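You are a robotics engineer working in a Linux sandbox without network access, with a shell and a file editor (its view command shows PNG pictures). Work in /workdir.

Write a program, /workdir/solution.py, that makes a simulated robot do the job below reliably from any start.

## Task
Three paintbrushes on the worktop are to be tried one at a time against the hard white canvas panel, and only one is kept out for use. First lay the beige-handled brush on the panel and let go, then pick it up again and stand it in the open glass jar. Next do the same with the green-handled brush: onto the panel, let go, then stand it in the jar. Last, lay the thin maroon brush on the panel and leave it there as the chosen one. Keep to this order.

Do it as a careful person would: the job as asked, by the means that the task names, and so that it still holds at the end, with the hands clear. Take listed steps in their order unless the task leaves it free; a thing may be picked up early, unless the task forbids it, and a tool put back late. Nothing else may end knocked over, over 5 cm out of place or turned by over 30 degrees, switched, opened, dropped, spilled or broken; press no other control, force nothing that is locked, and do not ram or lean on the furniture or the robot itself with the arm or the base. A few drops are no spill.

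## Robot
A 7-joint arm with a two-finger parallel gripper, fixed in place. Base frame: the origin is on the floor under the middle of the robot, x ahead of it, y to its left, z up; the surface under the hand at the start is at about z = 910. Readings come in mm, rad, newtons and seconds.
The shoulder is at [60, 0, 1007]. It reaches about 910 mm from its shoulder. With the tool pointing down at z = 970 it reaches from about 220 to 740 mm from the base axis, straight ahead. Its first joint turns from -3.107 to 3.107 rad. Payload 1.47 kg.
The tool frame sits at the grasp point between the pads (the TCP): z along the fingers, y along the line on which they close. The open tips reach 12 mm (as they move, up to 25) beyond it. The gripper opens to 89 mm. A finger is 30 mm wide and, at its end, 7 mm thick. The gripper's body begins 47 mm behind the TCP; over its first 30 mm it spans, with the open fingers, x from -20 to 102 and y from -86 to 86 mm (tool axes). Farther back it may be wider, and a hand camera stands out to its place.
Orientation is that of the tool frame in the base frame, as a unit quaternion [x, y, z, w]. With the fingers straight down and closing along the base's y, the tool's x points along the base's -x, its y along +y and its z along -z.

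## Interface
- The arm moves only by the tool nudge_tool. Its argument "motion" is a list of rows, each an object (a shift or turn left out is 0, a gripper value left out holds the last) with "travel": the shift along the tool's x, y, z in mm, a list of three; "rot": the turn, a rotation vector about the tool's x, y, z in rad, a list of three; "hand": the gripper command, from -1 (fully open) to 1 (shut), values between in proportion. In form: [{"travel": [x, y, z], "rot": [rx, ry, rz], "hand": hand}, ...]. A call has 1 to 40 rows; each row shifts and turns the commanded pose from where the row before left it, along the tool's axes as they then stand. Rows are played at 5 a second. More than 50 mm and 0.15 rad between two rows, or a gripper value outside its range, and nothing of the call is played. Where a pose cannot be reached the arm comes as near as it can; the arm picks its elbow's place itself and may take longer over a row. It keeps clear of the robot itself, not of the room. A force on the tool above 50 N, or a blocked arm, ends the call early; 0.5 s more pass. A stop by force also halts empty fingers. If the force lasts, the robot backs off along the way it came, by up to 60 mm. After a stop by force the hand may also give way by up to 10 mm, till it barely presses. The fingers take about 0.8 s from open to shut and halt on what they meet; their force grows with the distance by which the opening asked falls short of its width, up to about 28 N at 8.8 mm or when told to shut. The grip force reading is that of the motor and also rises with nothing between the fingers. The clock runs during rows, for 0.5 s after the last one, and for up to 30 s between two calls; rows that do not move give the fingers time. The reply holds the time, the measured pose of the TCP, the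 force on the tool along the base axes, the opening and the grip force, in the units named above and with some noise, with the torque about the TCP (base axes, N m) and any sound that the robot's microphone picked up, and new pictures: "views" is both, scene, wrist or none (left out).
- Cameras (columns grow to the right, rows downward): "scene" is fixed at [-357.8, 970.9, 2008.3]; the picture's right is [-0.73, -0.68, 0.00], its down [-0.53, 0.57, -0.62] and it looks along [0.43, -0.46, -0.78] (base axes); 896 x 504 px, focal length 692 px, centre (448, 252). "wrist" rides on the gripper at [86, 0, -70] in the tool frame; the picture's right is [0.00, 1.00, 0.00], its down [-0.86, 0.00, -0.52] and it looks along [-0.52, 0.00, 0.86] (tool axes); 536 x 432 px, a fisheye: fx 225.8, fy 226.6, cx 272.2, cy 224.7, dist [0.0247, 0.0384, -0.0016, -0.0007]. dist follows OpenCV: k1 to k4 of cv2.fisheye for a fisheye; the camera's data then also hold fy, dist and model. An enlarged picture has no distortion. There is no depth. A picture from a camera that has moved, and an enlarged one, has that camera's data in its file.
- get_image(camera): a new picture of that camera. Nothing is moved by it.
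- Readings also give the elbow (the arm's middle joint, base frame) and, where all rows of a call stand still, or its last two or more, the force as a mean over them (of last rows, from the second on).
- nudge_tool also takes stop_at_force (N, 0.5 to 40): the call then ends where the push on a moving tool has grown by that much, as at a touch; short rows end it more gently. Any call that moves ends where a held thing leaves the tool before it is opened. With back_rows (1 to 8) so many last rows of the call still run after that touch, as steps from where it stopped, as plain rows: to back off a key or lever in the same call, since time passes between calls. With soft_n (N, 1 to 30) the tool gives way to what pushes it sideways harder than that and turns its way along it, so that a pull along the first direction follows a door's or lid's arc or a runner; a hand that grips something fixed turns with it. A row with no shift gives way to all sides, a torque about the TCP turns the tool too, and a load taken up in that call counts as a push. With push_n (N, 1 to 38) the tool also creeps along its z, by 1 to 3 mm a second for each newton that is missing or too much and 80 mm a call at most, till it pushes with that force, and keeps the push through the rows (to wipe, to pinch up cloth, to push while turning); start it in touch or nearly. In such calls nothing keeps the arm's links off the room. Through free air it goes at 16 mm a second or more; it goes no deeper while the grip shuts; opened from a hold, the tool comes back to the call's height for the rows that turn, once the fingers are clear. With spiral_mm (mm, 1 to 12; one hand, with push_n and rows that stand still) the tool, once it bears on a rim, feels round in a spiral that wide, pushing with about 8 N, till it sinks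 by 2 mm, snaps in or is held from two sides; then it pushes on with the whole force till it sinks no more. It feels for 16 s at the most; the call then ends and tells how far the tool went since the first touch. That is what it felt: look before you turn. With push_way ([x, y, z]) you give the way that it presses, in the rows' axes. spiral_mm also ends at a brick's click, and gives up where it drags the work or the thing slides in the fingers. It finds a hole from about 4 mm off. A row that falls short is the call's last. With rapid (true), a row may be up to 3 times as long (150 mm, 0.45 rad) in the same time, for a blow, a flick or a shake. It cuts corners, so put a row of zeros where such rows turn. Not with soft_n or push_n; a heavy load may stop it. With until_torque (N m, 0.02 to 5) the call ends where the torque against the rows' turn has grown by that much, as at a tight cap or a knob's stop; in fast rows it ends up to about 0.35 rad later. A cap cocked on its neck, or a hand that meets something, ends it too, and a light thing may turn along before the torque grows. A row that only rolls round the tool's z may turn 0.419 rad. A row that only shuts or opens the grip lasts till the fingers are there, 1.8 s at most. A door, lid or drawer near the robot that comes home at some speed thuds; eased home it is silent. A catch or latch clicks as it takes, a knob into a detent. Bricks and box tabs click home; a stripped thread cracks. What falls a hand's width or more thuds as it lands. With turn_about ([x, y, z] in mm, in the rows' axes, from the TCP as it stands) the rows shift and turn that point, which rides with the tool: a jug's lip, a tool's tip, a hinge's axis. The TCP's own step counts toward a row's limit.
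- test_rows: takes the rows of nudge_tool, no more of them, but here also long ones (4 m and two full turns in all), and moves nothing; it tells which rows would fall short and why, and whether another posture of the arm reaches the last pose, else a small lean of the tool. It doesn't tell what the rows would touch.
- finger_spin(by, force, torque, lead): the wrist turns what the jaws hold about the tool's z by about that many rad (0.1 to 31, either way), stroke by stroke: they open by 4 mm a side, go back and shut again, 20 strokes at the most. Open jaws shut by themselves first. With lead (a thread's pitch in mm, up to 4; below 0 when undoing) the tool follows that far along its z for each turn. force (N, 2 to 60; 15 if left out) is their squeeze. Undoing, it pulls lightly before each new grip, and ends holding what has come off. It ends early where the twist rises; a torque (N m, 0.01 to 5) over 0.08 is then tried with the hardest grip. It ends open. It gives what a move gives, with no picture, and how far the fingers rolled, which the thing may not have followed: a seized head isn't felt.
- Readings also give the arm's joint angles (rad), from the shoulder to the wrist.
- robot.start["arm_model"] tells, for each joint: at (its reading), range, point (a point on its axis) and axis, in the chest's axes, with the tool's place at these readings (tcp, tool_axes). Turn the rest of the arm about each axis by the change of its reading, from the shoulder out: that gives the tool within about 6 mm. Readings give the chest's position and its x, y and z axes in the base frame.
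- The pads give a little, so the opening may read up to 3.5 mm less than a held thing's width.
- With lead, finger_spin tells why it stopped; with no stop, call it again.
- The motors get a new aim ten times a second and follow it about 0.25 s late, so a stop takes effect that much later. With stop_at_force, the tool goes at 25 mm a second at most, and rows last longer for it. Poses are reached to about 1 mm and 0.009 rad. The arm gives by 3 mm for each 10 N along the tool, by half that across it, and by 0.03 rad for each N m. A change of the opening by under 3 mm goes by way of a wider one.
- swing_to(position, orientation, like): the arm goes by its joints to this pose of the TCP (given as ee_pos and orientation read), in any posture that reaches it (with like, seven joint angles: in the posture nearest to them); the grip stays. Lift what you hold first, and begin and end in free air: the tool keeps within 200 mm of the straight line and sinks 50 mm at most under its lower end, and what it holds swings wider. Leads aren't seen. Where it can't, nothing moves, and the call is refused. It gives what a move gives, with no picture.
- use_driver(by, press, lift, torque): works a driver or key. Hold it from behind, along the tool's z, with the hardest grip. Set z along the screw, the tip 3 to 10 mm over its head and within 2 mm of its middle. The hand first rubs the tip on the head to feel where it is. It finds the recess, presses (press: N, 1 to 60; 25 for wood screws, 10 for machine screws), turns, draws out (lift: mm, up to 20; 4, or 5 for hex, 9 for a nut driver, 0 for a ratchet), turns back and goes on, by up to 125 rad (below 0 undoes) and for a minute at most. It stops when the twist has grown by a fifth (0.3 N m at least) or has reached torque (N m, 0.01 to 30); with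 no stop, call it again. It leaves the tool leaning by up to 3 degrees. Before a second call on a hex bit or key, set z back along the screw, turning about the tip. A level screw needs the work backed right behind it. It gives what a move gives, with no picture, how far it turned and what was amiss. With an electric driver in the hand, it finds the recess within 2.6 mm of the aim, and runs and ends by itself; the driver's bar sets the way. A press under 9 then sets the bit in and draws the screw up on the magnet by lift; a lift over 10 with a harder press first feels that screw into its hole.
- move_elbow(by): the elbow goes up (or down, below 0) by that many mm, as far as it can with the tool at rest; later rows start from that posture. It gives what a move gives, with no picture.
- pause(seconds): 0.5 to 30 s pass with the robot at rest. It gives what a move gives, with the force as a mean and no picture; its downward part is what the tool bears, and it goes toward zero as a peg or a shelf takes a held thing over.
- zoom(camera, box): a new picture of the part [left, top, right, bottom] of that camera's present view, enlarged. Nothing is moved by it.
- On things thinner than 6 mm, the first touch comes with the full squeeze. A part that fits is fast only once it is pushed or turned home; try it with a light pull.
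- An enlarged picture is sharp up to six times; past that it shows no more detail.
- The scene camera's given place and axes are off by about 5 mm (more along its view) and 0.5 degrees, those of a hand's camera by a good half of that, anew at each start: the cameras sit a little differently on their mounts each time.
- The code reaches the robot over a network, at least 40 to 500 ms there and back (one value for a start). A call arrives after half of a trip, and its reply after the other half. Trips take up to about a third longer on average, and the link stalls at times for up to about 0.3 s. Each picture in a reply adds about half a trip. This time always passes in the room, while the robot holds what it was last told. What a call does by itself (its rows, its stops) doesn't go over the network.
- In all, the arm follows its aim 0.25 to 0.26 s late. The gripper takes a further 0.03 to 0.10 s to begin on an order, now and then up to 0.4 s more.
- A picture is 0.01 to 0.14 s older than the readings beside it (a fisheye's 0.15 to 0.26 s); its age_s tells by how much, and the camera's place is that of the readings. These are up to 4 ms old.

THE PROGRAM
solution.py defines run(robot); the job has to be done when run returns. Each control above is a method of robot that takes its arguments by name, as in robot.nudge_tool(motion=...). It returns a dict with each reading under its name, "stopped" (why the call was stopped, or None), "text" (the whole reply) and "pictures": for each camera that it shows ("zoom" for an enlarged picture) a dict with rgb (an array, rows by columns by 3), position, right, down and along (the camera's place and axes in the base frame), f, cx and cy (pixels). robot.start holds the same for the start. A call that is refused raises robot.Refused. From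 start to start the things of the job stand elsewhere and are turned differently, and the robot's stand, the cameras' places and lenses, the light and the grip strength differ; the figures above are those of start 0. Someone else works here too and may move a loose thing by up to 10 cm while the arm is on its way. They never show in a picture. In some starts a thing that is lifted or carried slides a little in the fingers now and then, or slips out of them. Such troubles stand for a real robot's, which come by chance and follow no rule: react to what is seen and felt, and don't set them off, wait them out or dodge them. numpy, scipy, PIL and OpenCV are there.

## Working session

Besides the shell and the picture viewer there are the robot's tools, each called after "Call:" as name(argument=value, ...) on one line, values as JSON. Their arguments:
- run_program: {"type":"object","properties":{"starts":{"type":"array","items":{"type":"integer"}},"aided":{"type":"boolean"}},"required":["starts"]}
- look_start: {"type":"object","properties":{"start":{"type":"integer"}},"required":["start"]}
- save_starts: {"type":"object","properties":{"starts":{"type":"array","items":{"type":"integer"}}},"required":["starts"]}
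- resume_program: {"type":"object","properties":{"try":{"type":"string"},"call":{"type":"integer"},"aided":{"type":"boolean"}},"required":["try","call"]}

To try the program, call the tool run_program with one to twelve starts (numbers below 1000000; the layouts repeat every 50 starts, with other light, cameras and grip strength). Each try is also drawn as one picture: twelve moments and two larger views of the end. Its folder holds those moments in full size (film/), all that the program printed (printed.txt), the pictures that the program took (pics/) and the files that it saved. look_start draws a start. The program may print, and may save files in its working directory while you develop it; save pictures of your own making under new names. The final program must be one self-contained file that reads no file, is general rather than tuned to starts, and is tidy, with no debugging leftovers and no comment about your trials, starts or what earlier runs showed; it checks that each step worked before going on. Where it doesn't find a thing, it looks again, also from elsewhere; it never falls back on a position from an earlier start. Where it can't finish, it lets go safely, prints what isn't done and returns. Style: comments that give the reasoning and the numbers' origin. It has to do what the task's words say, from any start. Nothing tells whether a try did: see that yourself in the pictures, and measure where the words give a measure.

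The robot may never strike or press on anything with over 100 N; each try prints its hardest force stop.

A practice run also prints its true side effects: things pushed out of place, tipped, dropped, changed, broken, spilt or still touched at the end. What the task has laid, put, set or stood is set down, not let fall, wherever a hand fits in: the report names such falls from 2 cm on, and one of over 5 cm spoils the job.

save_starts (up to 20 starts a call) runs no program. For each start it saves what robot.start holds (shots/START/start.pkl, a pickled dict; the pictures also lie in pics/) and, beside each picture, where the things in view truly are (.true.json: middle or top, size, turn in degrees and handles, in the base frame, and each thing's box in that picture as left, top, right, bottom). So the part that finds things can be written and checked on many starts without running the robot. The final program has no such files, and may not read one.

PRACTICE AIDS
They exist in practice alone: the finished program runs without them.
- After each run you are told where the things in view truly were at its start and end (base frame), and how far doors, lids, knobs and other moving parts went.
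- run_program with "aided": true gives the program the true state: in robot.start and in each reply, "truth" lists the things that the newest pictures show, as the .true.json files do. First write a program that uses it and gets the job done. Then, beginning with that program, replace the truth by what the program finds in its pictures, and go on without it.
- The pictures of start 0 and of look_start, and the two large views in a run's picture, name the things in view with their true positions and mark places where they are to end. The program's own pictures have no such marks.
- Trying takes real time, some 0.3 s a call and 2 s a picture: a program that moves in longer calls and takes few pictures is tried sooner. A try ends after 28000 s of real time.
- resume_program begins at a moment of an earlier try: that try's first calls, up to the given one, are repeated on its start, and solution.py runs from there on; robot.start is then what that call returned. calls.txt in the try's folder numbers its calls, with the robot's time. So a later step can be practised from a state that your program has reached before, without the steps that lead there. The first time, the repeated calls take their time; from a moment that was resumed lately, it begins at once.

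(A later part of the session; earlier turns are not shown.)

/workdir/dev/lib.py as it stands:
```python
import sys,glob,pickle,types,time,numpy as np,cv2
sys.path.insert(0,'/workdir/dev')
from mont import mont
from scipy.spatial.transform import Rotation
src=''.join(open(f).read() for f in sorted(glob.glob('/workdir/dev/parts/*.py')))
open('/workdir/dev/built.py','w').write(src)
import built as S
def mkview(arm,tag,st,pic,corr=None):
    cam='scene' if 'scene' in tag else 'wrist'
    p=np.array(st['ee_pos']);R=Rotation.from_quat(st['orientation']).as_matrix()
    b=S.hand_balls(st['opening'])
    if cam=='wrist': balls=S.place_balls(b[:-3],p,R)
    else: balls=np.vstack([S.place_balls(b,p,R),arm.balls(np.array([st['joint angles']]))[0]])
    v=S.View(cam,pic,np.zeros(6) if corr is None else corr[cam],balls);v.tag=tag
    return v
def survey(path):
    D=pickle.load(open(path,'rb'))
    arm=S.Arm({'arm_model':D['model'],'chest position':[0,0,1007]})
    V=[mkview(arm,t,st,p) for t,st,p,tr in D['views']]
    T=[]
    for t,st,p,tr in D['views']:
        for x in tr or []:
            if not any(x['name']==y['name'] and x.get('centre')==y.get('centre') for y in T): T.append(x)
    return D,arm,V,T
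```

```bash
cd /workdir/dev; cat parts/3_plan.py parts/4_hand.py
```

```text
# ----------------------------------------------------------------------------
# Planning. Many ways to do a step are checked against the room, and the one
# with the most space and the least motion is taken.
# ----------------------------------------------------------------------------

HOVER = 90.0     # the hand waits this high over a grasp; its camera then sees a whole brush
SPREAD = 32.0    # opening around a handle: 9 mm to spare on each side of the thickest


def corner_gap(a, b):
    """Signed distance to the region where both a and b are below 0."""
    return np.hypot(np.maximum(a, 0), np.maximum(b, 0)) + np.minimum(np.maximum(a, b), 0)


def cylinder_gap(balls, cylinders):
    """The least distance of each set of balls from upright cylinders."""
    x, y, z, radius = np.moveaxis(balls.astype(np.float32), -1, 0)
    gap = np.full(x.shape[:-1], 500.0)
    for cx, cy, size, bottom, top in np.float32(cylinders):
        outside = corner_gap(np.hypot(x - cx, y - cy) - size, np.maximum(bottom - z, z - top))
        gap = np.minimum(gap, (outside - radius).min(-1))
    return gap


def brush_balls(brush, pose):
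    s = np.linspace(brush.stations[0], brush.stations[-1], 19)
    centres = along(pose, s)
    radii = np.broadcast_to(radius_at(brush, s)[:, None], centres.shape[:-1] + (1,))
    return np.concatenate([centres, radii], -1)


def shortfall(gap, least, ample):
    """A cost that grows from 0 to 1 as a gap shrinks, and is endless below the least."""
    return np.where(gap < least, np.inf, ramp(gap, ample, least) ** 2)


def pick_from(stack, index):
    return Pose(stack.centre[index], stack.axis[index])


def grasps(brush, stations, tilts, camera_sides):
    """Ways to hold a lying brush, as its poses in the tool frame.

    A positive tilt points the fingers toward the tail, and camera side 1 puts
    the camera there. The fingertips' lowest corner stays 1 mm off the surface.
    """
    s, tilt, side = (c[:, None] for c in combinations(stations, np.radians(tilts), camera_sides))
    x, _, z = np.eye(3)
    axis = -side * np.cos(tilt) * x - np.sin(tilt) * z
    up = side * np.sin(tilt) * x - np.cos(tilt) * z
    corner = -15 * side * np.sign(tilt) * x + tip_reach(SPREAD) * z
    return Pose(corner + (radius_at(brush, 20) - 1) * up - s * axis, axis)


def tool_pose(grasp, pose, side):
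    """The tool's pose that brings a held brush to a pose, with the hand on the given side."""
    def frame(axis, toward):
        third = unit(np.cross(axis, toward))
        return np.stack(np.broadcast_arrays(axis, np.cross(third, axis), third), -1)

    R = frame(pose.axis, side) @ np.swapaxes(frame(grasp.axis, -UP), -1, -2)
    return pose.centre - apply(R, grasp.centre), R


def panel_pose(brush, panel, diagonal):
    """A brush along one of the panel's diagonals (0 to 3), the only lines of 218 mm.

    The thin brush fits. A flat one is shifted so that its bristles, which bear
    on the surface, are on the panel and only its raised tail sticks out.
    """
    corner = np.arctan2(PANEL[1], PANEL[0])
    axis = heading(bearing(panel.axis) + corner * (-1) ** diagonal + np.pi * (diagonal // 2))
    shift = max(brush.stations[-1] - 104, 0)
    return Pose(panel.centre + radius_at(brush, 20) * UP - shift * axis, axis)


# A way into the jar: the level direction in which the hand points, the brush's
# lean toward that direction, and how far to the side of the middle it passes.
Entry = namedtuple("Entry", "azimuth lean aside")


def jar_pose(brush, jar, entry):
    """The brush on the jar's floor, the side its hand is on, and where it crosses the rim.

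    It goes in along its own leaning axis, so that it has only a little way to
    tip, in a known direction, when it is let go.
    """
    forward, lean = heading(entry.azimuth), np.asarray(entry.lean)[..., None]
    axis = np.cos(lean) * UP + np.sin(lean) * forward
    # The rim is crossed off its middle, which leaves the tail room on the floor.
    mouth = (at_height(jar, JAR_RIM) + 25 * lean * forward
             + np.asarray(entry.aside)[..., None] * np.cross(UP, forward))
    tail = mouth - (JAR_RIM - JAR_FLOOR) / np.cos(lean) * axis
    return Pose(tail - brush.stations[0] * axis, axis), -forward, mouth


JAR_STROKE = 145.0   # from the jar's floor to where the tail waits 40 mm over the rim
WITHDRAWAL = 70.0    # back along the fingers, clear of a standing brush

# For each way to do a step: the index of the choice, the posture to start in, the cost.
Ways = namedtuple("Ways", "choice q cost")


class Room:
    """The furniture and the things as last seen, and plans that keep clear of them."""

    def __init__(self, arm, inward, edge):
        self.arm, self.inward, self.edge = arm, inward, edge
        self.along = np.cross(UP, inward)
        self.panel = self.jar = None
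        self.brushes = {}
        # Until the survey is done, the whole worktop counts as filled up to 235 mm.
        self.bystanders = [cylinder(inward * (edge + 5000), 5000, 0, 235)]

    def depth(self, points):
        return points @ self.inward - self.edge

    def place(self, aside, depth, z):
        return aside * self.along + (self.edge + depth) * self.inward + z * UP

    def obstacles(self, without, jar=True):
        cylinders = list(self.bystanders)
        if jar and self.jar is not None:
            cylinders += [cylinder(self.jar, JAR_RADIUS, 0, 85), cylinder(self.jar, 30, 85, 103)]
        for brush, pose in self.brushes.items():
            if brush != without:
                cylinders += [(x, y, r + 1, z - r, z + r) for x, y, z, r in brush_balls(brush, pose)]
        return cylinders

    def gap(self, balls, cylinders, touching=0):
        """Distance from the room. The first `touching` balls may meet the worktop."""
        depth, z = self.depth(balls[..., :3]), balls[..., 2]
        worktop = corner_gap(-depth, z - TOP)
        worktop[..., :touching] = np.inf
        fixed = np.min([worktop, corner_gap(SHELF - depth, SHELF_Z - z), WALL - depth], 0)
        return np.minimum((fixed - balls[..., 3]).min(-1), cylinder_gap(balls, cylinders))

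    def arm_gap(self, q, hand, cylinders):
        """The links' distance from the room, and the hand's from the robot's own body."""
        links = self.arm.balls(q)
        outer = np.concatenate([links[:, 12:], hand], 1)
        column = [(*self.arm.shoulder[:2], 70, 0, self.arm.shoulder[2] + 60)]
        upper = (norm(outer[:, :, None, :3] - links[:, None, :3, :3])
                 - outer[:, :, None, 3] - links[:, None, :3, 3]).min((1, 2))
        return np.min([self.gap(links, cylinders), cylinder_gap(outer, column), upper], 0)

    def ways(self, brush, points, R, cost):
        """The postures in which the tool, turned as R, can follow each row of points."""
        cylinders, balls = self.obstacles(brush), hand_balls(SPREAD)
        # The wrist is 247 mm behind the TCP and gets at most 730 mm from the shoulder.
        near = norm(points - 247 * R[:, None, :, 2] - self.arm.shoulder).max(1) < 730
        choice = np.flatnonzero(near & np.isfinite(cost))
        hand = place_balls(balls, points[choice], R[choice, None])
        cost = cost.copy()
        cost[choice] += 3 * shortfall(self.gap(hand, cylinders, PAD_BALLS).min(1), 3, 25)
        choice = choice[np.isfinite(cost[choice])]
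        if not len(choice):
            return Ways(choice, np.zeros((0, 7)), np.zeros(0))
        index, start = self.arm.postures(points[choice, 0], R[choice])
        choice, q, cost = choice[index], start, cost[choice[index]]
        for p in np.swapaxes(points[choice], 0, 1) if len(choice) else []:
            q, found = self.arm.solve(p, R[choice], q, 4)
            gap = self.arm_gap(q, place_balls(balls[PAD_BALLS:], p, R[choice]), cylinders)
            slack = np.where(found, self.arm.slack(q), -1)
            cost = cost + (2 * shortfall(gap, 15, 60) + 2 * shortfall(slack, 0, 0.4)) / points.shape[1]
        good = np.isfinite(cost)
        return Ways(choice[good], start[good], cost[good])

    def ways_down(self, brush, grasp, pose):
        """Ways to come straight down to lying poses, with or for the brush."""
        p, R = tool_pose(grasp, pose, UP)
        points = p[:, None] + np.linspace(HOVER, 0, 4)[:, None] * UP
        return self.ways(brush, points, R, np.zeros(len(p)))

    def ways_to_lay(self, brush, grasp):
        """Ways onto the panel, for each grasp and diagonal."""
        which, diagonal = combinations(range(len(grasp.centre)), range(4))
        pose = panel_pose(brush, self.panel, diagonal)
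        ways = self.ways_down(brush, pick_from(grasp, which), pose)
        cost = 3 * shortfall(cylinder_gap(brush_balls(brush, pose), self.obstacles(brush)), 2, 25)
        return (ways._replace(choice=which[ways.choice], cost=ways.cost + cost[ways.choice]),
                diagonal[ways.choice])

    def ways_to_stand(self, brush, grasp):
        """Ways into the jar, for each grasp and entry."""
        outward = bearing(self.jar - self.arm.shoulder)
        shared = any(pose.axis[2] > 0.5 for pose in self.brushes.values())
        entry = Entry(*combinations(outward + np.radians(np.arange(-135, 136, 15)),
                                    np.radians((-18, -10, 10, 16)), (-11, 0, 11) if shared else (0,)))
        pose, side, mouth = jar_pose(brush, self.jar, entry)
        stroke = np.linspace(JAR_STROKE, 0, 5)[:, None] * pose.axis[:, None]
        moving = brush_balls(brush, Pose(pose.centre[:, None] + stroke, pose.axis[:, None]))
        cost = (3 * shortfall(self.gap(moving, self.obstacles(brush, jar=False), 19).min(1), 0, 12)
                + shortfall(JAR_MOUTH - 7 - norm((mouth - self.jar)[:, :2]), 2, 14)
                + 0.5 * (entry.lean < 0))    # a brush that leans away tips out of the fingers
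        which, way = combinations(range(len(grasp.centre)), range(len(cost)))
        p, R = tool_pose(pick_from(grasp, which), pick_from(pose, way), side[way])
        back = -WITHDRAWAL * np.array([[0.5], [1.0]]) * R[:, None, :, 2]
        ways = self.ways(brush, p[:, None] + np.concatenate([stroke[way], back], 1), R, cost[way])
        return ways._replace(choice=which[ways.choice]), Entry(*np.array(entry)[:, way[ways.choice]])

    def route(self, start, goal, balls, held):
        """Postures to swing through, each reached in a straight line of the joints."""
        cylinders = self.obstacles(held)

        def gap(q):
            hand = place_balls(balls, *self.arm.forward(q)[:2])
            return np.minimum(self.gap(hand, cylinders), self.arm_gap(q, hand, cylinders) - 10)

        ends = np.array([start, goal])
        (first, last), spare = self.arm.forward(ends)[0], gap(ends) - 2
        for stops in (0, 1, 2, 3, 3, 5, 5):
            count, t = 100 if stops else 1, np.linspace(0, 1, stops + 2)[:, None]
            arch = np.sqrt(np.maximum(4 * t * (1 - t), 0))
            lift = (RANDOM.uniform(0, 250, (count, 1, 1)) * UP
                    + RANDOM.normal(0, 25 * stops, (count, 1, 3)) * [1, 1, 0])
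            q = start + t * (goal - start) + arch * RANDOM.normal(0, 0.1 * stops, (count, 1, 7))
            aim = first + t * (last - first) + arch * lift
            q = self.arm.solve(aim.reshape(-1, 3), None, q.reshape(-1, 7), 6)[0].reshape(q.shape)
            q[:, 0], q[:, -1] = start, goal
            share = np.linspace(0, 1, 80 // (stops + 1))[:, None]
            path = q[:, :-1, None] + share * np.diff(q, axis=1)[:, :, None]
            tcp = self.arm.forward(path.reshape(-1, 7))[0].reshape(path.shape[:-1] + (3,))
            # swing_to takes another way if the tool strays 200 mm or sinks 50 mm.
            line = tcp[:, :, :1] + share * (tcp[:, :, -1:] - tcp[:, :, :1])
            good = ((norm(tcp - line) < 130)
                    & (tcp[..., 2] > line[..., 2].min(2, keepdims=True) - 30)).all((1, 2))
            good &= (self.arm.slack(q[:, 1:-1]) > 0).all(1)
            cost = norm(np.diff(q, axis=1)).sum(1)
            if held:
                # Low and over the worktop, a brush that slips can be picked up again.
                good &= self.depth(tcp).min((1, 2)) > min(60, self.depth(first), self.depth(last)) - 20
                cost += tcp[..., 2].mean((1, 2)) / 100
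            # 25 mm are kept, or near an end as much as that end has.
            for k in np.flatnonzero(good)[np.argsort(cost[good])]:
                samples = path[k].reshape(-1, 7)
                need = np.min(spare + 60 * norm(samples[:, None] - ends) ** 2, 1)
                if (gap(samples) > np.minimum(need, 25)).all():
                    return q[k, 1:]
        return None


def best_chain(q, first, second):
    """The cheapest way to go on from posture q by a first and a second way with one grasp."""
    if not len(first.cost) or not len(second.cost):
        return np.full(len(first.cost), np.inf)
    travel = np.where(first.choice[:, None] == second.choice,
                      effort(first.q[:, None], second.q) + second.cost, np.inf)
    return (0 if q is None else 0.3 * effort(q, first.q)) + first.cost + travel.min(1)


def effort(q0, q1):
    """The cost of a swing; the last joint only spins the hand and counts less."""
    return 0.4 * norm((q1 - q0) * [1, 1, 1, 1, 1, 1, 0.5])


# ----------------------------------------------------------------------------
# Driving the robot
# ----------------------------------------------------------------------------

class Hand:
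    """The robot's controls in base coordinates, with its latest readings."""

    def __init__(self, robot):
        self.robot, self.arm = robot, Arm(robot.start)
        self.corrections = {"wrist": np.zeros(6), "scene": np.zeros(6)}
        self.read(robot.start)

    def read(self, reply):
        self.p, self.q = np.array(reply["ee_pos"]), np.array(reply["joint angles"])
        self.R = Rotation.from_quat(reply["orientation"]).as_matrix()
        self.opening, self.force = reply["opening"], np.array(reply["force"])
        self.stopped = reply.get("stopped")

    def settle(self):
        """Wait out the arm's lag and a picture's age, 0.26 s each."""
        self.read(self.robot.pause(seconds=0.5))

    def glide(self, p, R=None, step=18.0, touch=None):
        """Go straight to a pose; with touch (N), say whether something stopped the hand."""
        spin = self.R.T @ turn_between(self.R, self.R if R is None else R)
        count = int(np.clip(np.ceil(max(norm(p - self.p) / step, norm(spin) / 0.08)), 1, 40))
        frames = self.R @ Rotation.from_rotvec(np.outer(range(count), spin / count)).as_matrix()
        rows = [{"travel": ((p - self.p) / count @ frame).tolist(), "rot": (spin / count).tolist()}
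                for frame in frames]
        guard = {"stop_at_force": touch} if touch else {}
        self.read(self.robot.nudge_tool(motion=rows, **guard))
        stopped = self.stopped
        self.settle()
        self.stopped = stopped
        return bool(stopped)

    def set_opening(self, opening):
        self.read(self.robot.nudge_tool(motion=[{"hand": 1 - 2 * opening / FULL_OPENING}]))
        self.settle()

    def swing(self, q):
        p, R = self.arm.forward(q[None])[:2]
        self.read(self.robot.swing_to(position=p[0].tolist(), like=q.tolist(),
                                      orientation=Rotation.from_matrix(R[0]).as_quat().tolist()))

    def view(self, camera, picture):
        hand = place_balls(hand_balls(self.opening), self.p, self.R)
        # The last three balls are the hand's camera, which doesn't see itself.
        balls = hand[:-3] if camera == "wrist" else np.vstack([hand, self.arm.balls(self.q[None])[0]])
        return View(camera, picture, self.corrections[camera], balls)

    def picture(self, camera):
        return self.view(camera, self.robot.get_image(camera=camera)["pictures"][camera])

    def enlarged(self, camera, box):
        reply = self.robot.zoom(camera=camera, box=[float(edge) for edge in box])
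        return self.view(camera, reply["pictures"]["zoom"])

    def close_up(self, view, points):
        """An enlarged picture of the points, as a list that is empty if they are out of view."""
        pixels = view.project(points)
        pixels = np.clip(pixels[pixels[:, 0] > -1e3], 0, view.size)
        if not len(pixels) or np.ptp(pixels, axis=0).min() < 20:
            return []
        return [self.enlarged(view.camera, [*pixels.min(0), *pixels.max(0)])]
```

```bash
cd /workdir/dev; cat parts/5_job.py; cat debug.py; cat looks.py
```

```text
# ----------------------------------------------------------------------------
# The job
# ----------------------------------------------------------------------------

# Least scores at which a thing counts as seen: about half of a clear sighting.
BRUSH_SEEN, PANEL_SEEN, JAR_SEEN = 0.25, 0.1, 0.1
TOUCH = 3.0      # N; six times the noise of the force reading
REACH = 130.0    # around a thing's last place: it may have been moved by 100 mm

LAY_GRASPS = (-25, 0, 20, 38), (0, -20, 20), (1, -1)
# The fingers have to stay above the jar's rim, and the camera looks toward the tail.
JAR_GRASPS = (20, 35, 46), (20, 35, 45), (1,)


def box_around(centre, half, height):
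    """The corners of a box that stands on a point."""
    return centre + np.column_stack(combinations((-half, half), (-half, half), (0, height)))


def shift_between(brush, a, b):
    """How far the ends of a brush are apart in two poses."""
    ends = [brush.stations[0], brush.stations[-1]]
    return norm(along(a, ends) - along(b, ends)).max()


def stacked(pose):
    return Pose(pose.centre[None], pose.axis[None])


class Job:
    def __init__(self, robot):
        self.robot, self.hand = robot, Hand(robot)
        first = [self.hand.view(name, robot.start["pictures"][name]) for name in ("scene", "wrist")]
        self.scene = first[0]
        self.room = Room(self.hand.arm, *find_front_edge(first))
        # The part of the worktop that the arm reaches, and a little beyond its edge.
        self.worktop = Grid(self.room.place(0, 290, TOP), self.room.along, (640, 330), 1.5)
        self.held = self.grasp = None
        self.calibrated = False

    # -- Getting about -------------------------------------------------------

    def balls(self):
        balls = hand_balls(self.hand.opening)
        return np.vstack([balls, brush_balls(self.held, self.grasp)]) if self.held else balls

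    def travel(self, goals):
        """Swing to the first of these postures that can be got to, and say which it was."""
        for k, goal in enumerate(goals[:6]):
            route = self.room.route(self.hand.q, goal, self.balls(), self.held)
            if route is None:
                continue
            try:
                for q in route:
                    self.hand.swing(q)
                    self.check_grip()
                    if self.hand.stopped:
                        raise Setback(f"the arm was stopped on its way ({self.hand.stopped})")
            except self.robot.Refused:
                continue
            self.hand.settle()
            return k
        raise Setback("no free way for the arm")

    def take_best(self, ways, cost):
        """Go to the start of the cheapest of the ways, and return its index."""
        order = np.argsort(cost)[:np.isfinite(cost).sum()]
        return order[self.travel(ways.q[order])]

    def glide(self, p, R=None):
        """A move through free air."""
        stopped = self.hand.glide(p, R)
        self.check_grip()
        if stopped or norm(self.hand.p - p) > 6:
            raise Setback(f"the hand fell short of its aim ({self.hand.stopped})")

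    def feel(self, p, way, early):
        """Creep on to p along `way`. Something has to stop the hand within `early` mm of it."""
        touched = False
        # 3 mm rows while far off; the 1 mm rows keep a touch under 10 N despite the lag.
        for aim, step in ((p - 9 * way, 3.0), (p + 14 * way, 1.0)):
            while not touched and (aim - self.hand.p) @ way > 3:
                start = self.hand.p
                touched = self.hand.glide(aim - max((aim - start) @ way - 110, 0) * way,
                                          step=step, touch=TOUCH)
                self.check_grip()
                if not touched and (self.hand.p - start) @ way < 1:
                    raise Setback("the arm can't go on")
        short = (p - self.hand.p) @ way
        if not touched or short > early:
            self.hand.glide(self.hand.p - (JAR_STROKE - short if early > 15 else 40) * way)
            raise Setback(f"touched something {short:.0f} mm early" if touched else "felt no surface")

    def check_grip(self):
        # Even the thin handle keeps the fingers 4 mm apart.
        if self.held and self.hand.opening < 2.5:
            name, self.held = self.held.name, None
            raise Setback(f"the {name} slipped out of the fingers")

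    # -- Looking -------------------------------------------------------------

    def view_from(self, aside, depth):
        """Go to where the hand's camera looks down on this part of the worktop."""
        p = self.room.place(aside, depth, TOP + 285)
        # Turned outward as the arm is, and tilted to make up for the camera's slant.
        R = (Rotation.from_euler("z", bearing(self.room.inward) + aside / 900)
             * Rotation.from_euler("x", np.pi) * Rotation.from_euler("y", 0.42)).as_matrix()
        ways = self.room.ways(None, p[None, None], R[None], np.zeros(1))
        self.take_best(ways, ways.cost + effort(self.hand.q, ways.q))

    def survey(self, nearer=0):
        """Sweep the worktop in a zigzag and find everything anew."""
        hand, room, views = self.hand, self.room, []
        hand.set_opening(FULL_OPENING)
        stations = [(-360, 130), (-216, 250), (-72, 110), (72, 270), (216, 110), (360, 230)]
        if hand.p @ room.along > 0:
            stations.reverse()
        for k, (aside, depth) in enumerate(stations):
            try:
                self.view_from(aside + nearer, depth - nearer)
            except Setback:
                continue
            views += [hand.picture("wrist"), hand.enlarged("wrist", (134, 50, 410, 326))]
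            # The scene camera gets each third of the worktop while the arm is off it.
            third = stations[(k + 3) % 6][0]
            views += hand.close_up(self.scene, box_around(room.place(third, 300, TOP), 200, 220))
        if not self.calibrated:
            sharp = [view for view in views if not view.fisheye]
            hand.corrections, self.calibrated = calibrate(sharp, self.worktop), True
            for view in views + [self.scene]:
                view.correct(hand.corrections[view.camera])
        return views

    def look(self, centre, half, height=0):
        """New pictures of a place from both cameras."""
        wide = self.hand.picture("wrist")
        return [wide, *self.hand.close_up(wide, box_around(centre, half, height)),
                *self.hand.close_up(self.scene, box_around(centre, half + 70, height))]

    def near(self, centre, half):
        return Grid(centre, self.room.along, (half + REACH,) * 2, 1.5)

    def take_stock(self):
        """Find all things; where one isn't seen, look again from other places."""
        room, missing = self.room, []
        for nearer in (0, 50, -40):
            views = self.survey(nearer)
            (panel, panel_score), (jar, jar_score) = find_panel(views, self.worktop), find_jar(views, self.worktop)
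            missing = ["panel"] * int(panel_score < PANEL_SEEN) + ["jar"] * int(jar_score < JAR_SEEN)
            brushes = {}
            for brush in (BEIGE_BRUSH, GREEN_BRUSH, MAROON_BRUSH):
                pose, score = max(find_lying_brush(brush, views, self.worktop, panel),
                                  find_standing_brush(brush, views, jar), key=lambda found: found[1])
                brushes[brush] = pose
                missing += [brush.name] * int(score < BRUSH_SEEN)
            if not missing:
                room.panel, room.jar, room.brushes = panel, jar, brushes
                room.bystanders = find_bystanders(views, self.worktop, jar)
                return
        raise Setback("can't find the " + " and the ".join(missing))

    def see_panel(self, views):
        """Update the panel's place, and return how far its corners have moved."""
        old = self.room.panel
        panel, score = find_panel(views, self.near(old.centre, 100))
        if score < PANEL_SEEN:
            raise Setback("the panel isn't in sight")
        # The panel looks the same turned end for end; keep the diagonals' numbers.
        self.room.panel = panel = panel._replace(axis=panel.axis * np.sign(panel.axis @ old.axis + 1e-6))
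        return norm(panel.centre - old.centre) + 109 * norm(panel.axis - old.axis)

    def see_jar(self, views):
        """Update the jar and what stands in it, and return how far it has moved."""
        room, old = self.room, self.room.jar
        jar, score = find_jar(views, self.near(old, 40))
        if score < JAR_SEEN:
            raise Setback("the jar isn't in sight")
        room.jar = jar
        for brush, pose in room.brushes.items():
            if pose.axis[2] > 0.5 and brush != self.held:
                pose, score = find_standing_brush(brush, views, jar)
                if score > BRUSH_SEEN:
                    room.brushes[brush] = pose
        return norm(jar - old)

    def see_lying(self, brush, views):
        """Update a lying brush's place, and return how far its ends have moved."""
        old = self.room.brushes[brush]
        pose, score = find_lying_brush(brush, views, self.near(old.centre, 100), self.room.panel)
        if score < BRUSH_SEEN:
            raise Setback(f"the {brush.name} isn't in sight")
        self.room.brushes[brush] = pose
        return shift_between(brush, old, pose)

    def see_held(self, views):
        self.check_grip()
        grasp, score = find_held_brush(self.held, views, self.grasp, self.hand.p, self.hand.R)
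        if score < BRUSH_SEEN:
            raise Setback(f"the {self.held.name} isn't seen in the fingers")
        self.grasp = grasp

    # -- Steps ---------------------------------------------------------------

    def plan_pick(self, brush, for_jar, then_jar):
        """Ways to take a brush, costed with the rest of what is to be done with it."""
        room = self.room
        options = grasps(brush, *(JAR_GRASPS if for_jar else LAY_GRASPS))
        ways = room.ways_down(brush, options, room.brushes[brush])
        if for_jar:
            onward, _ = room.ways_to_stand(brush, options)
        else:
            onward, diagonal = room.ways_to_lay(brush, options)
            onward = onward._replace(cost=onward.cost + then_jar[diagonal])
        # Upright fingers near the brush's middle hold it best.
        tilt = np.abs(options.axis[:, 2])
        station = ((PAD - options.centre) * options.axis).sum(1)
        awkward = (0.3 if for_jar else 1.5) * tilt + 0.004 * np.abs(station - 15)
        return options, ways, best_chain(self.hand.q, ways, onward) + awkward[ways.choice]

    def regrasp_costs(self, brush):
        """For each diagonal of the panel, the cost of going on from there to the jar."""
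        room, options = self.room, grasps(brush, *JAR_GRASPS)
        onward, _ = room.ways_to_stand(brush, options)
        costs = [best_chain(None, room.ways_down(brush, options, panel_pose(brush, room.panel, k)), onward)
                 for k in range(4)]
        return np.array([cost.min(initial=20) for cost in costs])

    def pick(self, brush, for_jar, then_jar=None):
        hand, room = self.hand, self.room
        hand.set_opening(SPREAD)
        for _ in range(4):
            options, ways, cost = self.plan_pick(brush, for_jar, then_jar)
            grasp = pick_from(options, ways.choice[self.take_best(ways, cost)])
            # Look from above and again just short of it; plan anew if it has been moved.
            for height in (25, 0):
                moved = self.see_lying(brush, self.look(room.brushes[brush].centre, 110))
                if moved > 25:
                    break
                p, R = tool_pose(grasp, room.brushes[brush], UP)
                self.glide(p + max(height, 15) * UP, R)
            else:
                break
            self.glide(at_height(hand.p, max(hand.p[2], TOP + 115)))
        else:
            raise Setback(f"the {brush.name} doesn't stay in place")
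        self.feel(p, -UP, 12)
        self.glide(hand.p + 1.0 * UP)
        hand.set_opening(0)
        pose = room.brushes[brush]
        self.held, self.grasp = brush, Pose((pose.centre - hand.p) @ hand.R, pose.axis @ hand.R)
        self.check_grip()
        self.glide(hand.p + HOVER * UP)
        self.see_held(self.look(pose.centre + HOVER * UP, 110))

    def release(self, pose):
        self.room.brushes[self.held] = pose
        self.held = None
        self.hand.set_opening(SPREAD)

    def lay(self, then_jar):
        """Lay the held brush on the panel, let go, and see that it lies there."""
        hand, room, brush = self.hand, self.room, self.held
        for _ in range(4):
            ways, diagonals = room.ways_to_lay(brush, stacked(self.grasp))
            diagonal = diagonals[self.take_best(ways, ways.cost + then_jar[diagonals] + effort(hand.q, ways.q))]
            for height in (25, 0):
                views = self.look(room.panel.centre, 110)
                self.see_held(views)
                if self.see_panel(views) > 25:
                    break
                pose = panel_pose(brush, room.panel, diagonal)
                p, R = tool_pose(self.grasp, pose, UP)
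                self.glide(p + max(height, 15) * UP, R)
            else:
                break
            self.glide(at_height(hand.p, max(hand.p[2], TOP + 115)))
        else:
            raise Setback("the panel doesn't stay in place")
        self.feel(p, -UP, 15)
        self.release(pose)
        self.glide(hand.p + HOVER * UP)
        views = self.look(room.panel.centre, 110)
        self.see_panel(views)
        self.see_lying(brush, views)
        if not self.lies_on_panel(brush):
            raise Setback(f"the {brush.name} doesn't lie well on the panel")

    def lies_on_panel(self, brush):
        pose = self.room.brushes[brush]
        return pose.axis[2] < 0.5 and on_panel(self.room.panel, along(pose, [-70, 80]), 0).all()

    def stand(self):
        """Stand the held brush in the jar, let go, and see that it stands there."""
        hand, room, brush = self.hand, self.room, self.held
        for _ in range(4):
            ways, entries = room.ways_to_stand(brush, stacked(self.grasp))
            entry = Entry(*np.array(entries)[:, self.take_best(ways, ways.cost + effort(hand.q, ways.q))])
            views = self.look(room.jar, 60, 330)
            self.see_held(views)
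            if self.see_jar(views) < 20:
                break
        else:
            raise Setback("the jar doesn't stay in place")
        pose, side, mouth = jar_pose(brush, room.jar, entry)
        p, R = tool_pose(self.grasp, pose, side)
        self.glide(p + (JAR_STROKE - 10) * pose.axis, R)
        self.feel(p, -pose.axis, 20)
        self.release(pose)
        self.glide(hand.p - WITHDRAWAL * hand.R[:, 2])
        views = self.look(room.jar, 80, 240)
        self.see_jar(views)
        if find_standing_brush(brush, views, room.jar)[1] < BRUSH_SEEN:
            raise Setback(f"the {brush.name} isn't seen in the jar")

    def run(self):
        self.hand.glide(at_height(self.hand.p, max(self.hand.p[2], TOP + 290)))
        self.take_stock()
        for brush in (BEIGE_BRUSH, GREEN_BRUSH, MAROON_BRUSH):
            then_jar = np.zeros(4) if brush == MAROON_BRUSH else self.regrasp_costs(brush)
            self.pick(brush, False, then_jar)
            self.lay(then_jar)
            if brush != MAROON_BRUSH:
                self.pick(brush, True)
                self.stand()
        self.view_from(0, 110)


def run(robot):
    try:
        Job(robot).run()
    except Setback as reason:
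        print("Not done:", reason)


# ---- development only: logging ----
import pickle, time, traceback
_run = run
def run(robot):
    log = {'calls': [], 'looks': []}
    truth = {}
    def f(v, n=0): return '[' + ' '.join(f'{x:.{n}f}' for x in np.ravel(v)) + ']'
    out = open('log.txt', 'w')
    def note(*a): print(f"{log.get('t', 0):6.1f}", *[str(x).replace('the force on the tool changed by as much as was asked; the commanded pose now lies on the row\'s line, as far along as the tool got', 'TOUCH') for x in a], file=out, flush=True)
    import builtins
    globals()['print'] = lambda *a, **k: builtins.print(*a, **k) if k else (builtins.print(f"{log.get('t', 0):.0f}", *a), note('PRINT', *a))
    class Spy:
        start = robot.start; Refused = robot.Refused
        def __getattr__(self, name):
            def call(**kw):
                try: r = getattr(robot, name)(**kw)
                except robot.Refused as x:
                    note('REFUSED', name, x, f(kw.get('like', []), 2), 'from', f(log.get('q', []), 2)); raise
                if r.get('truth') is not None: log['truth'] = r['truth'] + log.get('truth', [])[:60]
                if 'time_s' in r: log['t'] = r['time_s']; log['q'] = r['joint angles']
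                if name == 'swing_to':
                    d = np.abs(np.array(r['joint angles']) - kw['like']).max()
                    note('  swing', f(r['ee_pos']), f(r['joint angles'], 1), f'dq {d:.2f}' if d > .05 else '', r['stopped'] or '')
                elif name == 'nudge_tool' and (r['stopped'] or 'hand' in kw['motion'][0]):
                    note('  nudge', f(r['ee_pos'], 1), 'F', f(r['force'], 1), 'open', r['opening'], r['gripper_force'], r['stopped'] or '')
                if 'sound' in r or 'thud' in r['text']: note('  SOUND', r.get('sound'), [l for l in r['text'].split('\n') if 'thud' in l])
                return r
            return call
    def true(word, c):
        L = [x for x in log.get('truth', []) if word in x['name'] and 'centre' in x]
        L = [x for x in L[:12] if norm(np.array(x['centre']) - c) < 150] or L
        return min(L[:3], key=lambda x: norm(np.array(x['centre']) - c)) if L else None
    def wrap(name, show):
        old = globals()[name]
        def new(*a):
            r = old(*a); note(' ', name[5:], show(a, r)); return r
        globals()[name] = new
    def versus(word, c):
        x = true(word, c)
        return '' if x is None else f" err {f(c - x['centre'])} yaw {x['yaw']:.0f} tilt {x['tilt']}"
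    def brush(a, r): return f"{a[0].name[:5]} {r[1]:.2f} {f(r[0].centre)} yaw {np.degrees(bearing(r[0].axis)):.0f} tilt {np.degrees(np.arcsin(r[0].axis[2])):.0f}" + versus('paintbrush', r[0].centre)
    def held(a, r):
        c, d = a[3] + a[4] @ r[0].centre, a[4] @ r[0].axis
        return (f"{a[0].name[:5]} {r[1]:.2f} station {(PAD - r[0].centre) @ r[0].axis:.0f} (slid {(r[0].centre - a[2].centre) @ r[0].axis:.0f}) pivot {np.degrees(np.cross(a[2].axis, r[0].axis)[1]):.1f}"
                f" yaw {np.degrees(bearing(d)):.0f} tilt {np.degrees(np.arcsin(d[2])):.0f}" + versus('paintbrush', c))
    wrap('find_lying_brush', brush); wrap('find_standing_brush', brush); wrap('find_held_brush', held)
    wrap('find_panel', lambda a, r: f"{r[1]:.2f} {f(r[0].centre)} yaw {np.degrees(bearing(r[0].axis)) - 90:.0f}" + versus('canvas', r[0].centre))
    wrap('find_jar', lambda a, r: f"{r[1]:.2f} {f(r[0])}" + versus('glass', r[0] + 51 * UP))
    def step(name):
        old = getattr(Job, name)
        def new(self, *a, **k):
            note(name.upper(), *[getattr(x, 'name', x) for x in a if not isinstance(x, np.ndarray)])
            return old(self, *a, **k)
        setattr(Job, name, new)
    for name in ('pick', 'lay', 'stand', 'take_stock', 'recover', 'put_down'):
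        if hasattr(Job, name): step(name)
    def keeper(name):
        old = getattr(Job, name)
        def new(self, *a, **k):
            views = old(self, *a, **k)
            log['job'] = self
            pickle.dump(dict(kind=name, t=log['t'], p=self.hand.p, R=self.hand.R, q=self.hand.q, opening=self.hand.opening, corr=self.hand.corrections,
                             held=self.held and self.held.name, grasp=self.grasp and tuple(self.grasp), truth=log.get('truth'), n=self.room.inward, e=self.room.edge,
                             views=[(v.camera, v.data, np.packbits(v.free > .99)) for v in views]), open(f"look{len(log['looks']):02d}.pkl", 'wb'))
            note(f"  look{len(log['looks']):02d}"); log['looks'].append(1)
            return views
        setattr(Job, name, new)
    keeper('look'); keeper('survey')
    try: _run(Spy())
    except Exception: print(traceback.format_exc())
from lib import *
def load(f):
    L=pickle.load(open(f,'rb'));V=[]
    for cam,data,free in L['views']:
        v=S.View.__new__(S.View)
        S.View.__init__(v,cam,data,L['corr'][cam],np.array([[0,0,-9e3,1.]]))
        h,w=data['rgb'].shape[:2]
        v.free=np.unpackbits(free)[:h*w].reshape(h,w).astype(np.float32)
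        if L['kind']=='look' and cam=='wrist': v.free=S.View(cam,data,L['corr'][cam],S.place_balls(S.hand_balls(L['opening'])[:-3],L['p'],L['R'])).free
        rgb=data['rgb'].astype(np.float32)+8;room=rgb[::2,::2][v.free[::2,::2]>0];g=room.min(1);lo,hi=np.percentile(g,(65,92))
        v.shade=np.log(rgb/np.median(room[(g>=lo)&(g<=hi)],0))
        V.append(v)
    L['V']=V
    return L
def newest(L,word):
    """truth entries of the newest pictures, by name"""
    out=[]
    for x in L['truth'] or []:
        if word in x['name'] and 'centre' in x and not any(S.norm(np.array(x['centre'])-y['centre'])<3 for y in out): out.append(x)
    return out
def show(files,out='m.png',H=330,cols=3):
    ims=[]
    for f in files:
        L=load(f if f.startswith('/') else f'/workdir/runs/{f}.pkl')
        for v in L['V']:
            im=v.data['rgb'][...,::-1].copy();c,_=cv2.findContours(np.uint8(v.free),cv2.RETR_LIST,cv2.CHAIN_APPROX_NONE);cv2.drawContours(im,c,-1,(255,255,0),1);ims.append(im)
    mont(ims,out,cols,H)
if __name__=='__main__': show(sys.argv[1:])
```

```bash
cd /workdir/dev; cat lib.py mont.py t22.py t21.py t20.py; ls ../runs; cat ../runs/007*/log.txt | head -150
```

```text
import sys,glob,pickle,types,time,numpy as np,cv2
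sys.path.insert(0,'/workdir/dev')
from mont import mont
from scipy.spatial.transform import Rotation
src=''.join(open(f).read() for f in sorted(glob.glob('/workdir/dev/parts/*.py')))
open('/workdir/dev/built.py','w').write(src)
import built as S
def mkview(arm,tag,st,pic,corr=None):
    cam='scene' if 'scene' in tag else 'wrist'
    p=np.array(st['ee_pos']);R=Rotation.from_quat(st['orientation']).as_matrix()
    b=S.hand_balls(st['opening'])
    if cam=='wrist': balls=S.place_balls(b[:-3],p,R)
    else: balls=np.vstack([S.place_balls(b,p,R),arm.balls(np.array([st['joint angles']]))[0]])
    v=S.View(cam,pic,np.zeros(6) if corr is None else corr[cam],balls);v.tag=tag
    return v
def survey(path):
    D=pickle.load(open(path,'rb'))
    arm=S.Arm({'arm_model':D['model'],'chest position':[0,0,1007]})
    V=[mkview(arm,t,st,p) for t,st,p,tr in D['views']]
    T=[]
    for t,st,p,tr in D['views']:
        for x in tr or []:
            if not any(x['name']==y['name'] and x.get('centre')==y.get('centre') for y in T): T.append(x)
    return D,arm,V,T
import sys,cv2,numpy as np
def mont(ims,out,cols=3,H=None):
    ims=[cv2.imread(f) if isinstance(f,str) else f for f in ims]
    if H: ims=[cv2.resize(i,(int(i.shape[1]*H/i.shape[0]),H),interpolation=cv2.INTER_AREA if H<i.shape[0] else cv2.INTER_CUBIC) for i in ims]
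    h=max(i.shape[0] for i in ims);w=max(i.shape[1] for i in ims)
    ims=[cv2.copyMakeBorder(i,0,h-i.shape[0],0,w-i.shape[1],cv2.BORDER_CONSTANT) for i in ims]
    while len(ims)%cols: ims.append(np.zeros_like(ims[0]))
    cv2.imwrite(out,np.vstack([np.hstack(ims[k:k+cols]) for k in range(0,len(ims),cols)]))
if __name__=='__main__':
    mont(sys.argv[3:],sys.argv[1],int(sys.argv[2]))
from looks import *
import re
B={b.name[:5]:b for b in (S.BEIGE_BRUSH,S.GREEN_BRUSH,S.MAROON_BRUSH)}
for d in sorted(glob.glob(sys.argv[1])):
    outs={'lying':'','held':''};grasp=None
    txt=open(d+'/log.txt' if glob.glob(d+'/log.txt') else d+'/printed.txt').read()
    for f in sorted(glob.glob(d+'/look*.pkl'))[1:]:
        tag=f[-10:-4];seg=txt.split(tag)[1].split('look')[0]
        m=re.search(r'(lying|held)_brush (\w+)',seg)
        if not m: continue
        L=load(f);b=B[m.group(2)];u=np.cross(S.UP,L['n'])
        T=[x for x in newest(L,'paintbrush') if ('maroon' in x['name'])==(b is S.MAROON_BRUSH)]
        if m.group(1)=='lying':
            grasp=None
            x=min(T[:2],key=lambda x:S.norm(L['p']-x['centre']));c=np.array(x['centre'])
            pn=newest(L,'canvas')[0];P=S.Pose(np.array(pn['centre']),S.heading(np.radians(pn['yaw']+90)))
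            p,q=S.find_lying_brush(b,L['V'],S.Grid(c+[20,-30,0],u,(230,230),1.5),P)
            e=p.centre-c;outs['lying']+='%s%.2f(%.0f,%.0f) '%(b.name[0],q,e@p.axis,e@np.cross(S.UP,p.axis))
        else:
            if grasp is None: grasp=S.Pose(*L['grasp']);outs['held']+='| '
            g,q=S.find_held_brush(b,L['V'],grasp,L['p'],L['R'])
            c=L['p']+L['R']@g.centre;x=min(T[:2],key=lambda x:S.norm(c-x['centre']));e=(c-x['centre'])@L['R']
            outs['held']+='%s%.2f(%.0f,%.0f,p%.0f) '%(b.name[0],q,e@g.axis,e@np.cross([0,1,0],g.axis),np.degrees(np.cross(grasp.axis,g.axis)[1]))
    print(d.split('/')[-1]);print('   L',outs['lying']);print('   H',outs['held'],flush=True)
from looks import *
rows=[]
for d in sorted(glob.glob(sys.argv[1])):
    out=d.split('/')[-1]+': '
    for f in sorted(glob.glob(d+'/look*.pkl')):
        tag=f[-10:-4];txt=open(d+'/log.txt' if glob.glob(d+'/log.txt') else d+'/printed.txt').read()
        seg=txt.split(tag)[1].split('look')[0]
        if ' panel ' not in seg: continue
        L=load(f);x=newest(L,'canvas')[0];c=np.array(x['centre'])
        if S.norm((L['p']-c)[:2])>100 and L['kind']=='look': continue
        u=np.cross(S.UP,L['n'])
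        g=S.Grid(c+[20,-30,0],u,(230,230),1.5) if L['kind']=='look' else S.Grid(L['n']*(L['e']+290),u,(640,330),1.5)
        P,sc=S.find_panel(L['V'],g);e=S.norm((P.centre-c)[:2])
        # best rival: the same search with the panel's place out of the grid
        g2=S.Grid(c+u*(250 if c@u<60 else -250),u,(200,230),1.5);sc2=S.find_panel(L['V'],g2)[1]
        out+='%.2f/%.2f(%.0f) '%(sc,sc2,e)
    print(out,flush=True)
from lib import *
import json
def truth(s):
    st=pickle.load(open(f'/workdir/shots/{s}/start.pkl','rb'))
    f=(glob.glob(f'/workdir/runs/006_start{s}/views.pkl')+glob.glob(f'/workdir/runs/006_start{s+50}/views.pkl')+glob.glob(f'/workdir/runs/005_start{s}/views.pkl'))[0]
    D=pickle.load(open(f,'rb'));T=[]
    for v in D['views']:
        for x in v[3] or []:
            if not any(x['name']==y['name'] and x.get('centre')==y.get('centre') for y in T): T.append(x)
    st=dict(D['views'][0][1],pictures={'scene':D['views'][0][2],'wrist':D['views'][1][2]},arm_model=D['model'])
    return st,T
def room_of(s,oriented=True):
    st,T=truth(s);arm=S.Arm(st)
    V=[mkview(arm,c,st,st['pictures'][c]) for c in('scene','wrist')]
    room=S.Room(arm,*S.find_front_edge(V));room.bystanders=[];flat=[]
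    for x in T:
        if 'centre' not in x or 'yaw' not in x: continue
        c=np.array(x['centre']);d=S.heading(np.radians(x['yaw']));n=x['name'];cy=S.cylinder
        if n=='glass jar': room.jar=S.at_height(c,910.)
        if 'canvas' in n: room.panel=S.Pose(S.at_height(c,914.),np.cross(S.UP,d))
        if n=='flat paintbrush': flat.append(S.Pose(c,d))
        if 'maroon' in n: room.brushes[S.MAROON_BRUSH]=S.Pose(c,d)
        if n=='water mister':
            m=c+9*d
            room.bystanders+=([cy(m-o*d,28,0,120) for o in(-14,14)]+[cy(m-o*d,21,120,226) for o in(-24,-2,20,42)]) if oriented else [cy(m,44,0,226),cy(m,62,150,226)]
        if n=='green paint pump': room.bystanders+=[cy(c,54,0,200),cy(c,82,165,200)]
        if n=='rubber stamp': room.bystanders+=[cy(c,35,0,25),cy(c,20,0,80)]
        if n=='mixing cup': room.bystanders+=[cy(c,32,0,53)]
    for b,p in zip((S.BEIGE_BRUSH,S.GREEN_BRUSH),flat): room.brushes[b]=p
    return st,room
if __name__=='__main__':
  for s in range(20):
    out='%2d'%s
    for oriented in (True,False):
        st,room=room_of(s,oriented)
        if room.jar is None: out+=' no jar';break
        t=time.time();B=S.BEIGE_BRUSH
        G=S.grasps(B,(20,35,46),(20,35,45),(1,))
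        w,e=room.ways_to_stand(B,G)
        if oriented: out+=' jar r%.0f d%.0f'%(S.norm((room.jar-room.arm.shoulder)[:2]),room.depth(room.jar))
        out+=' | n%d'%len(w.cost)
        if len(w.cost):
            k=np.argmin(w.cost);out+=' c%.1f g%d az%.0f lean%.0f'%(w.cost[k],w.choice[k],np.degrees(e.azimuth[k]-S.bearing(room.jar-room.arm.shoulder)),np.degrees(e.lean[k]))
            if oriented: out+=' q%s t%.1f'%(w.q[k].round(1),time.time()-t)
    print(out,flush=True)
002_start1
003_start0
004_start1
005_start0
005_start10
005_start14
005_start16
005_start17
005_start18
005_start19
005_start2
005_start4
005_start6
005_start7
005_start8
006_start0
006_start51
006_start53
006_start55
006_start61
006_start62
006_start63
006_start65
006_start7
006_start9
007_start0
008_start1
008_start10
008_start2
008_start4
008_start6
008_start7cat: '../runs/007*/log.txt': No such file or directory
```

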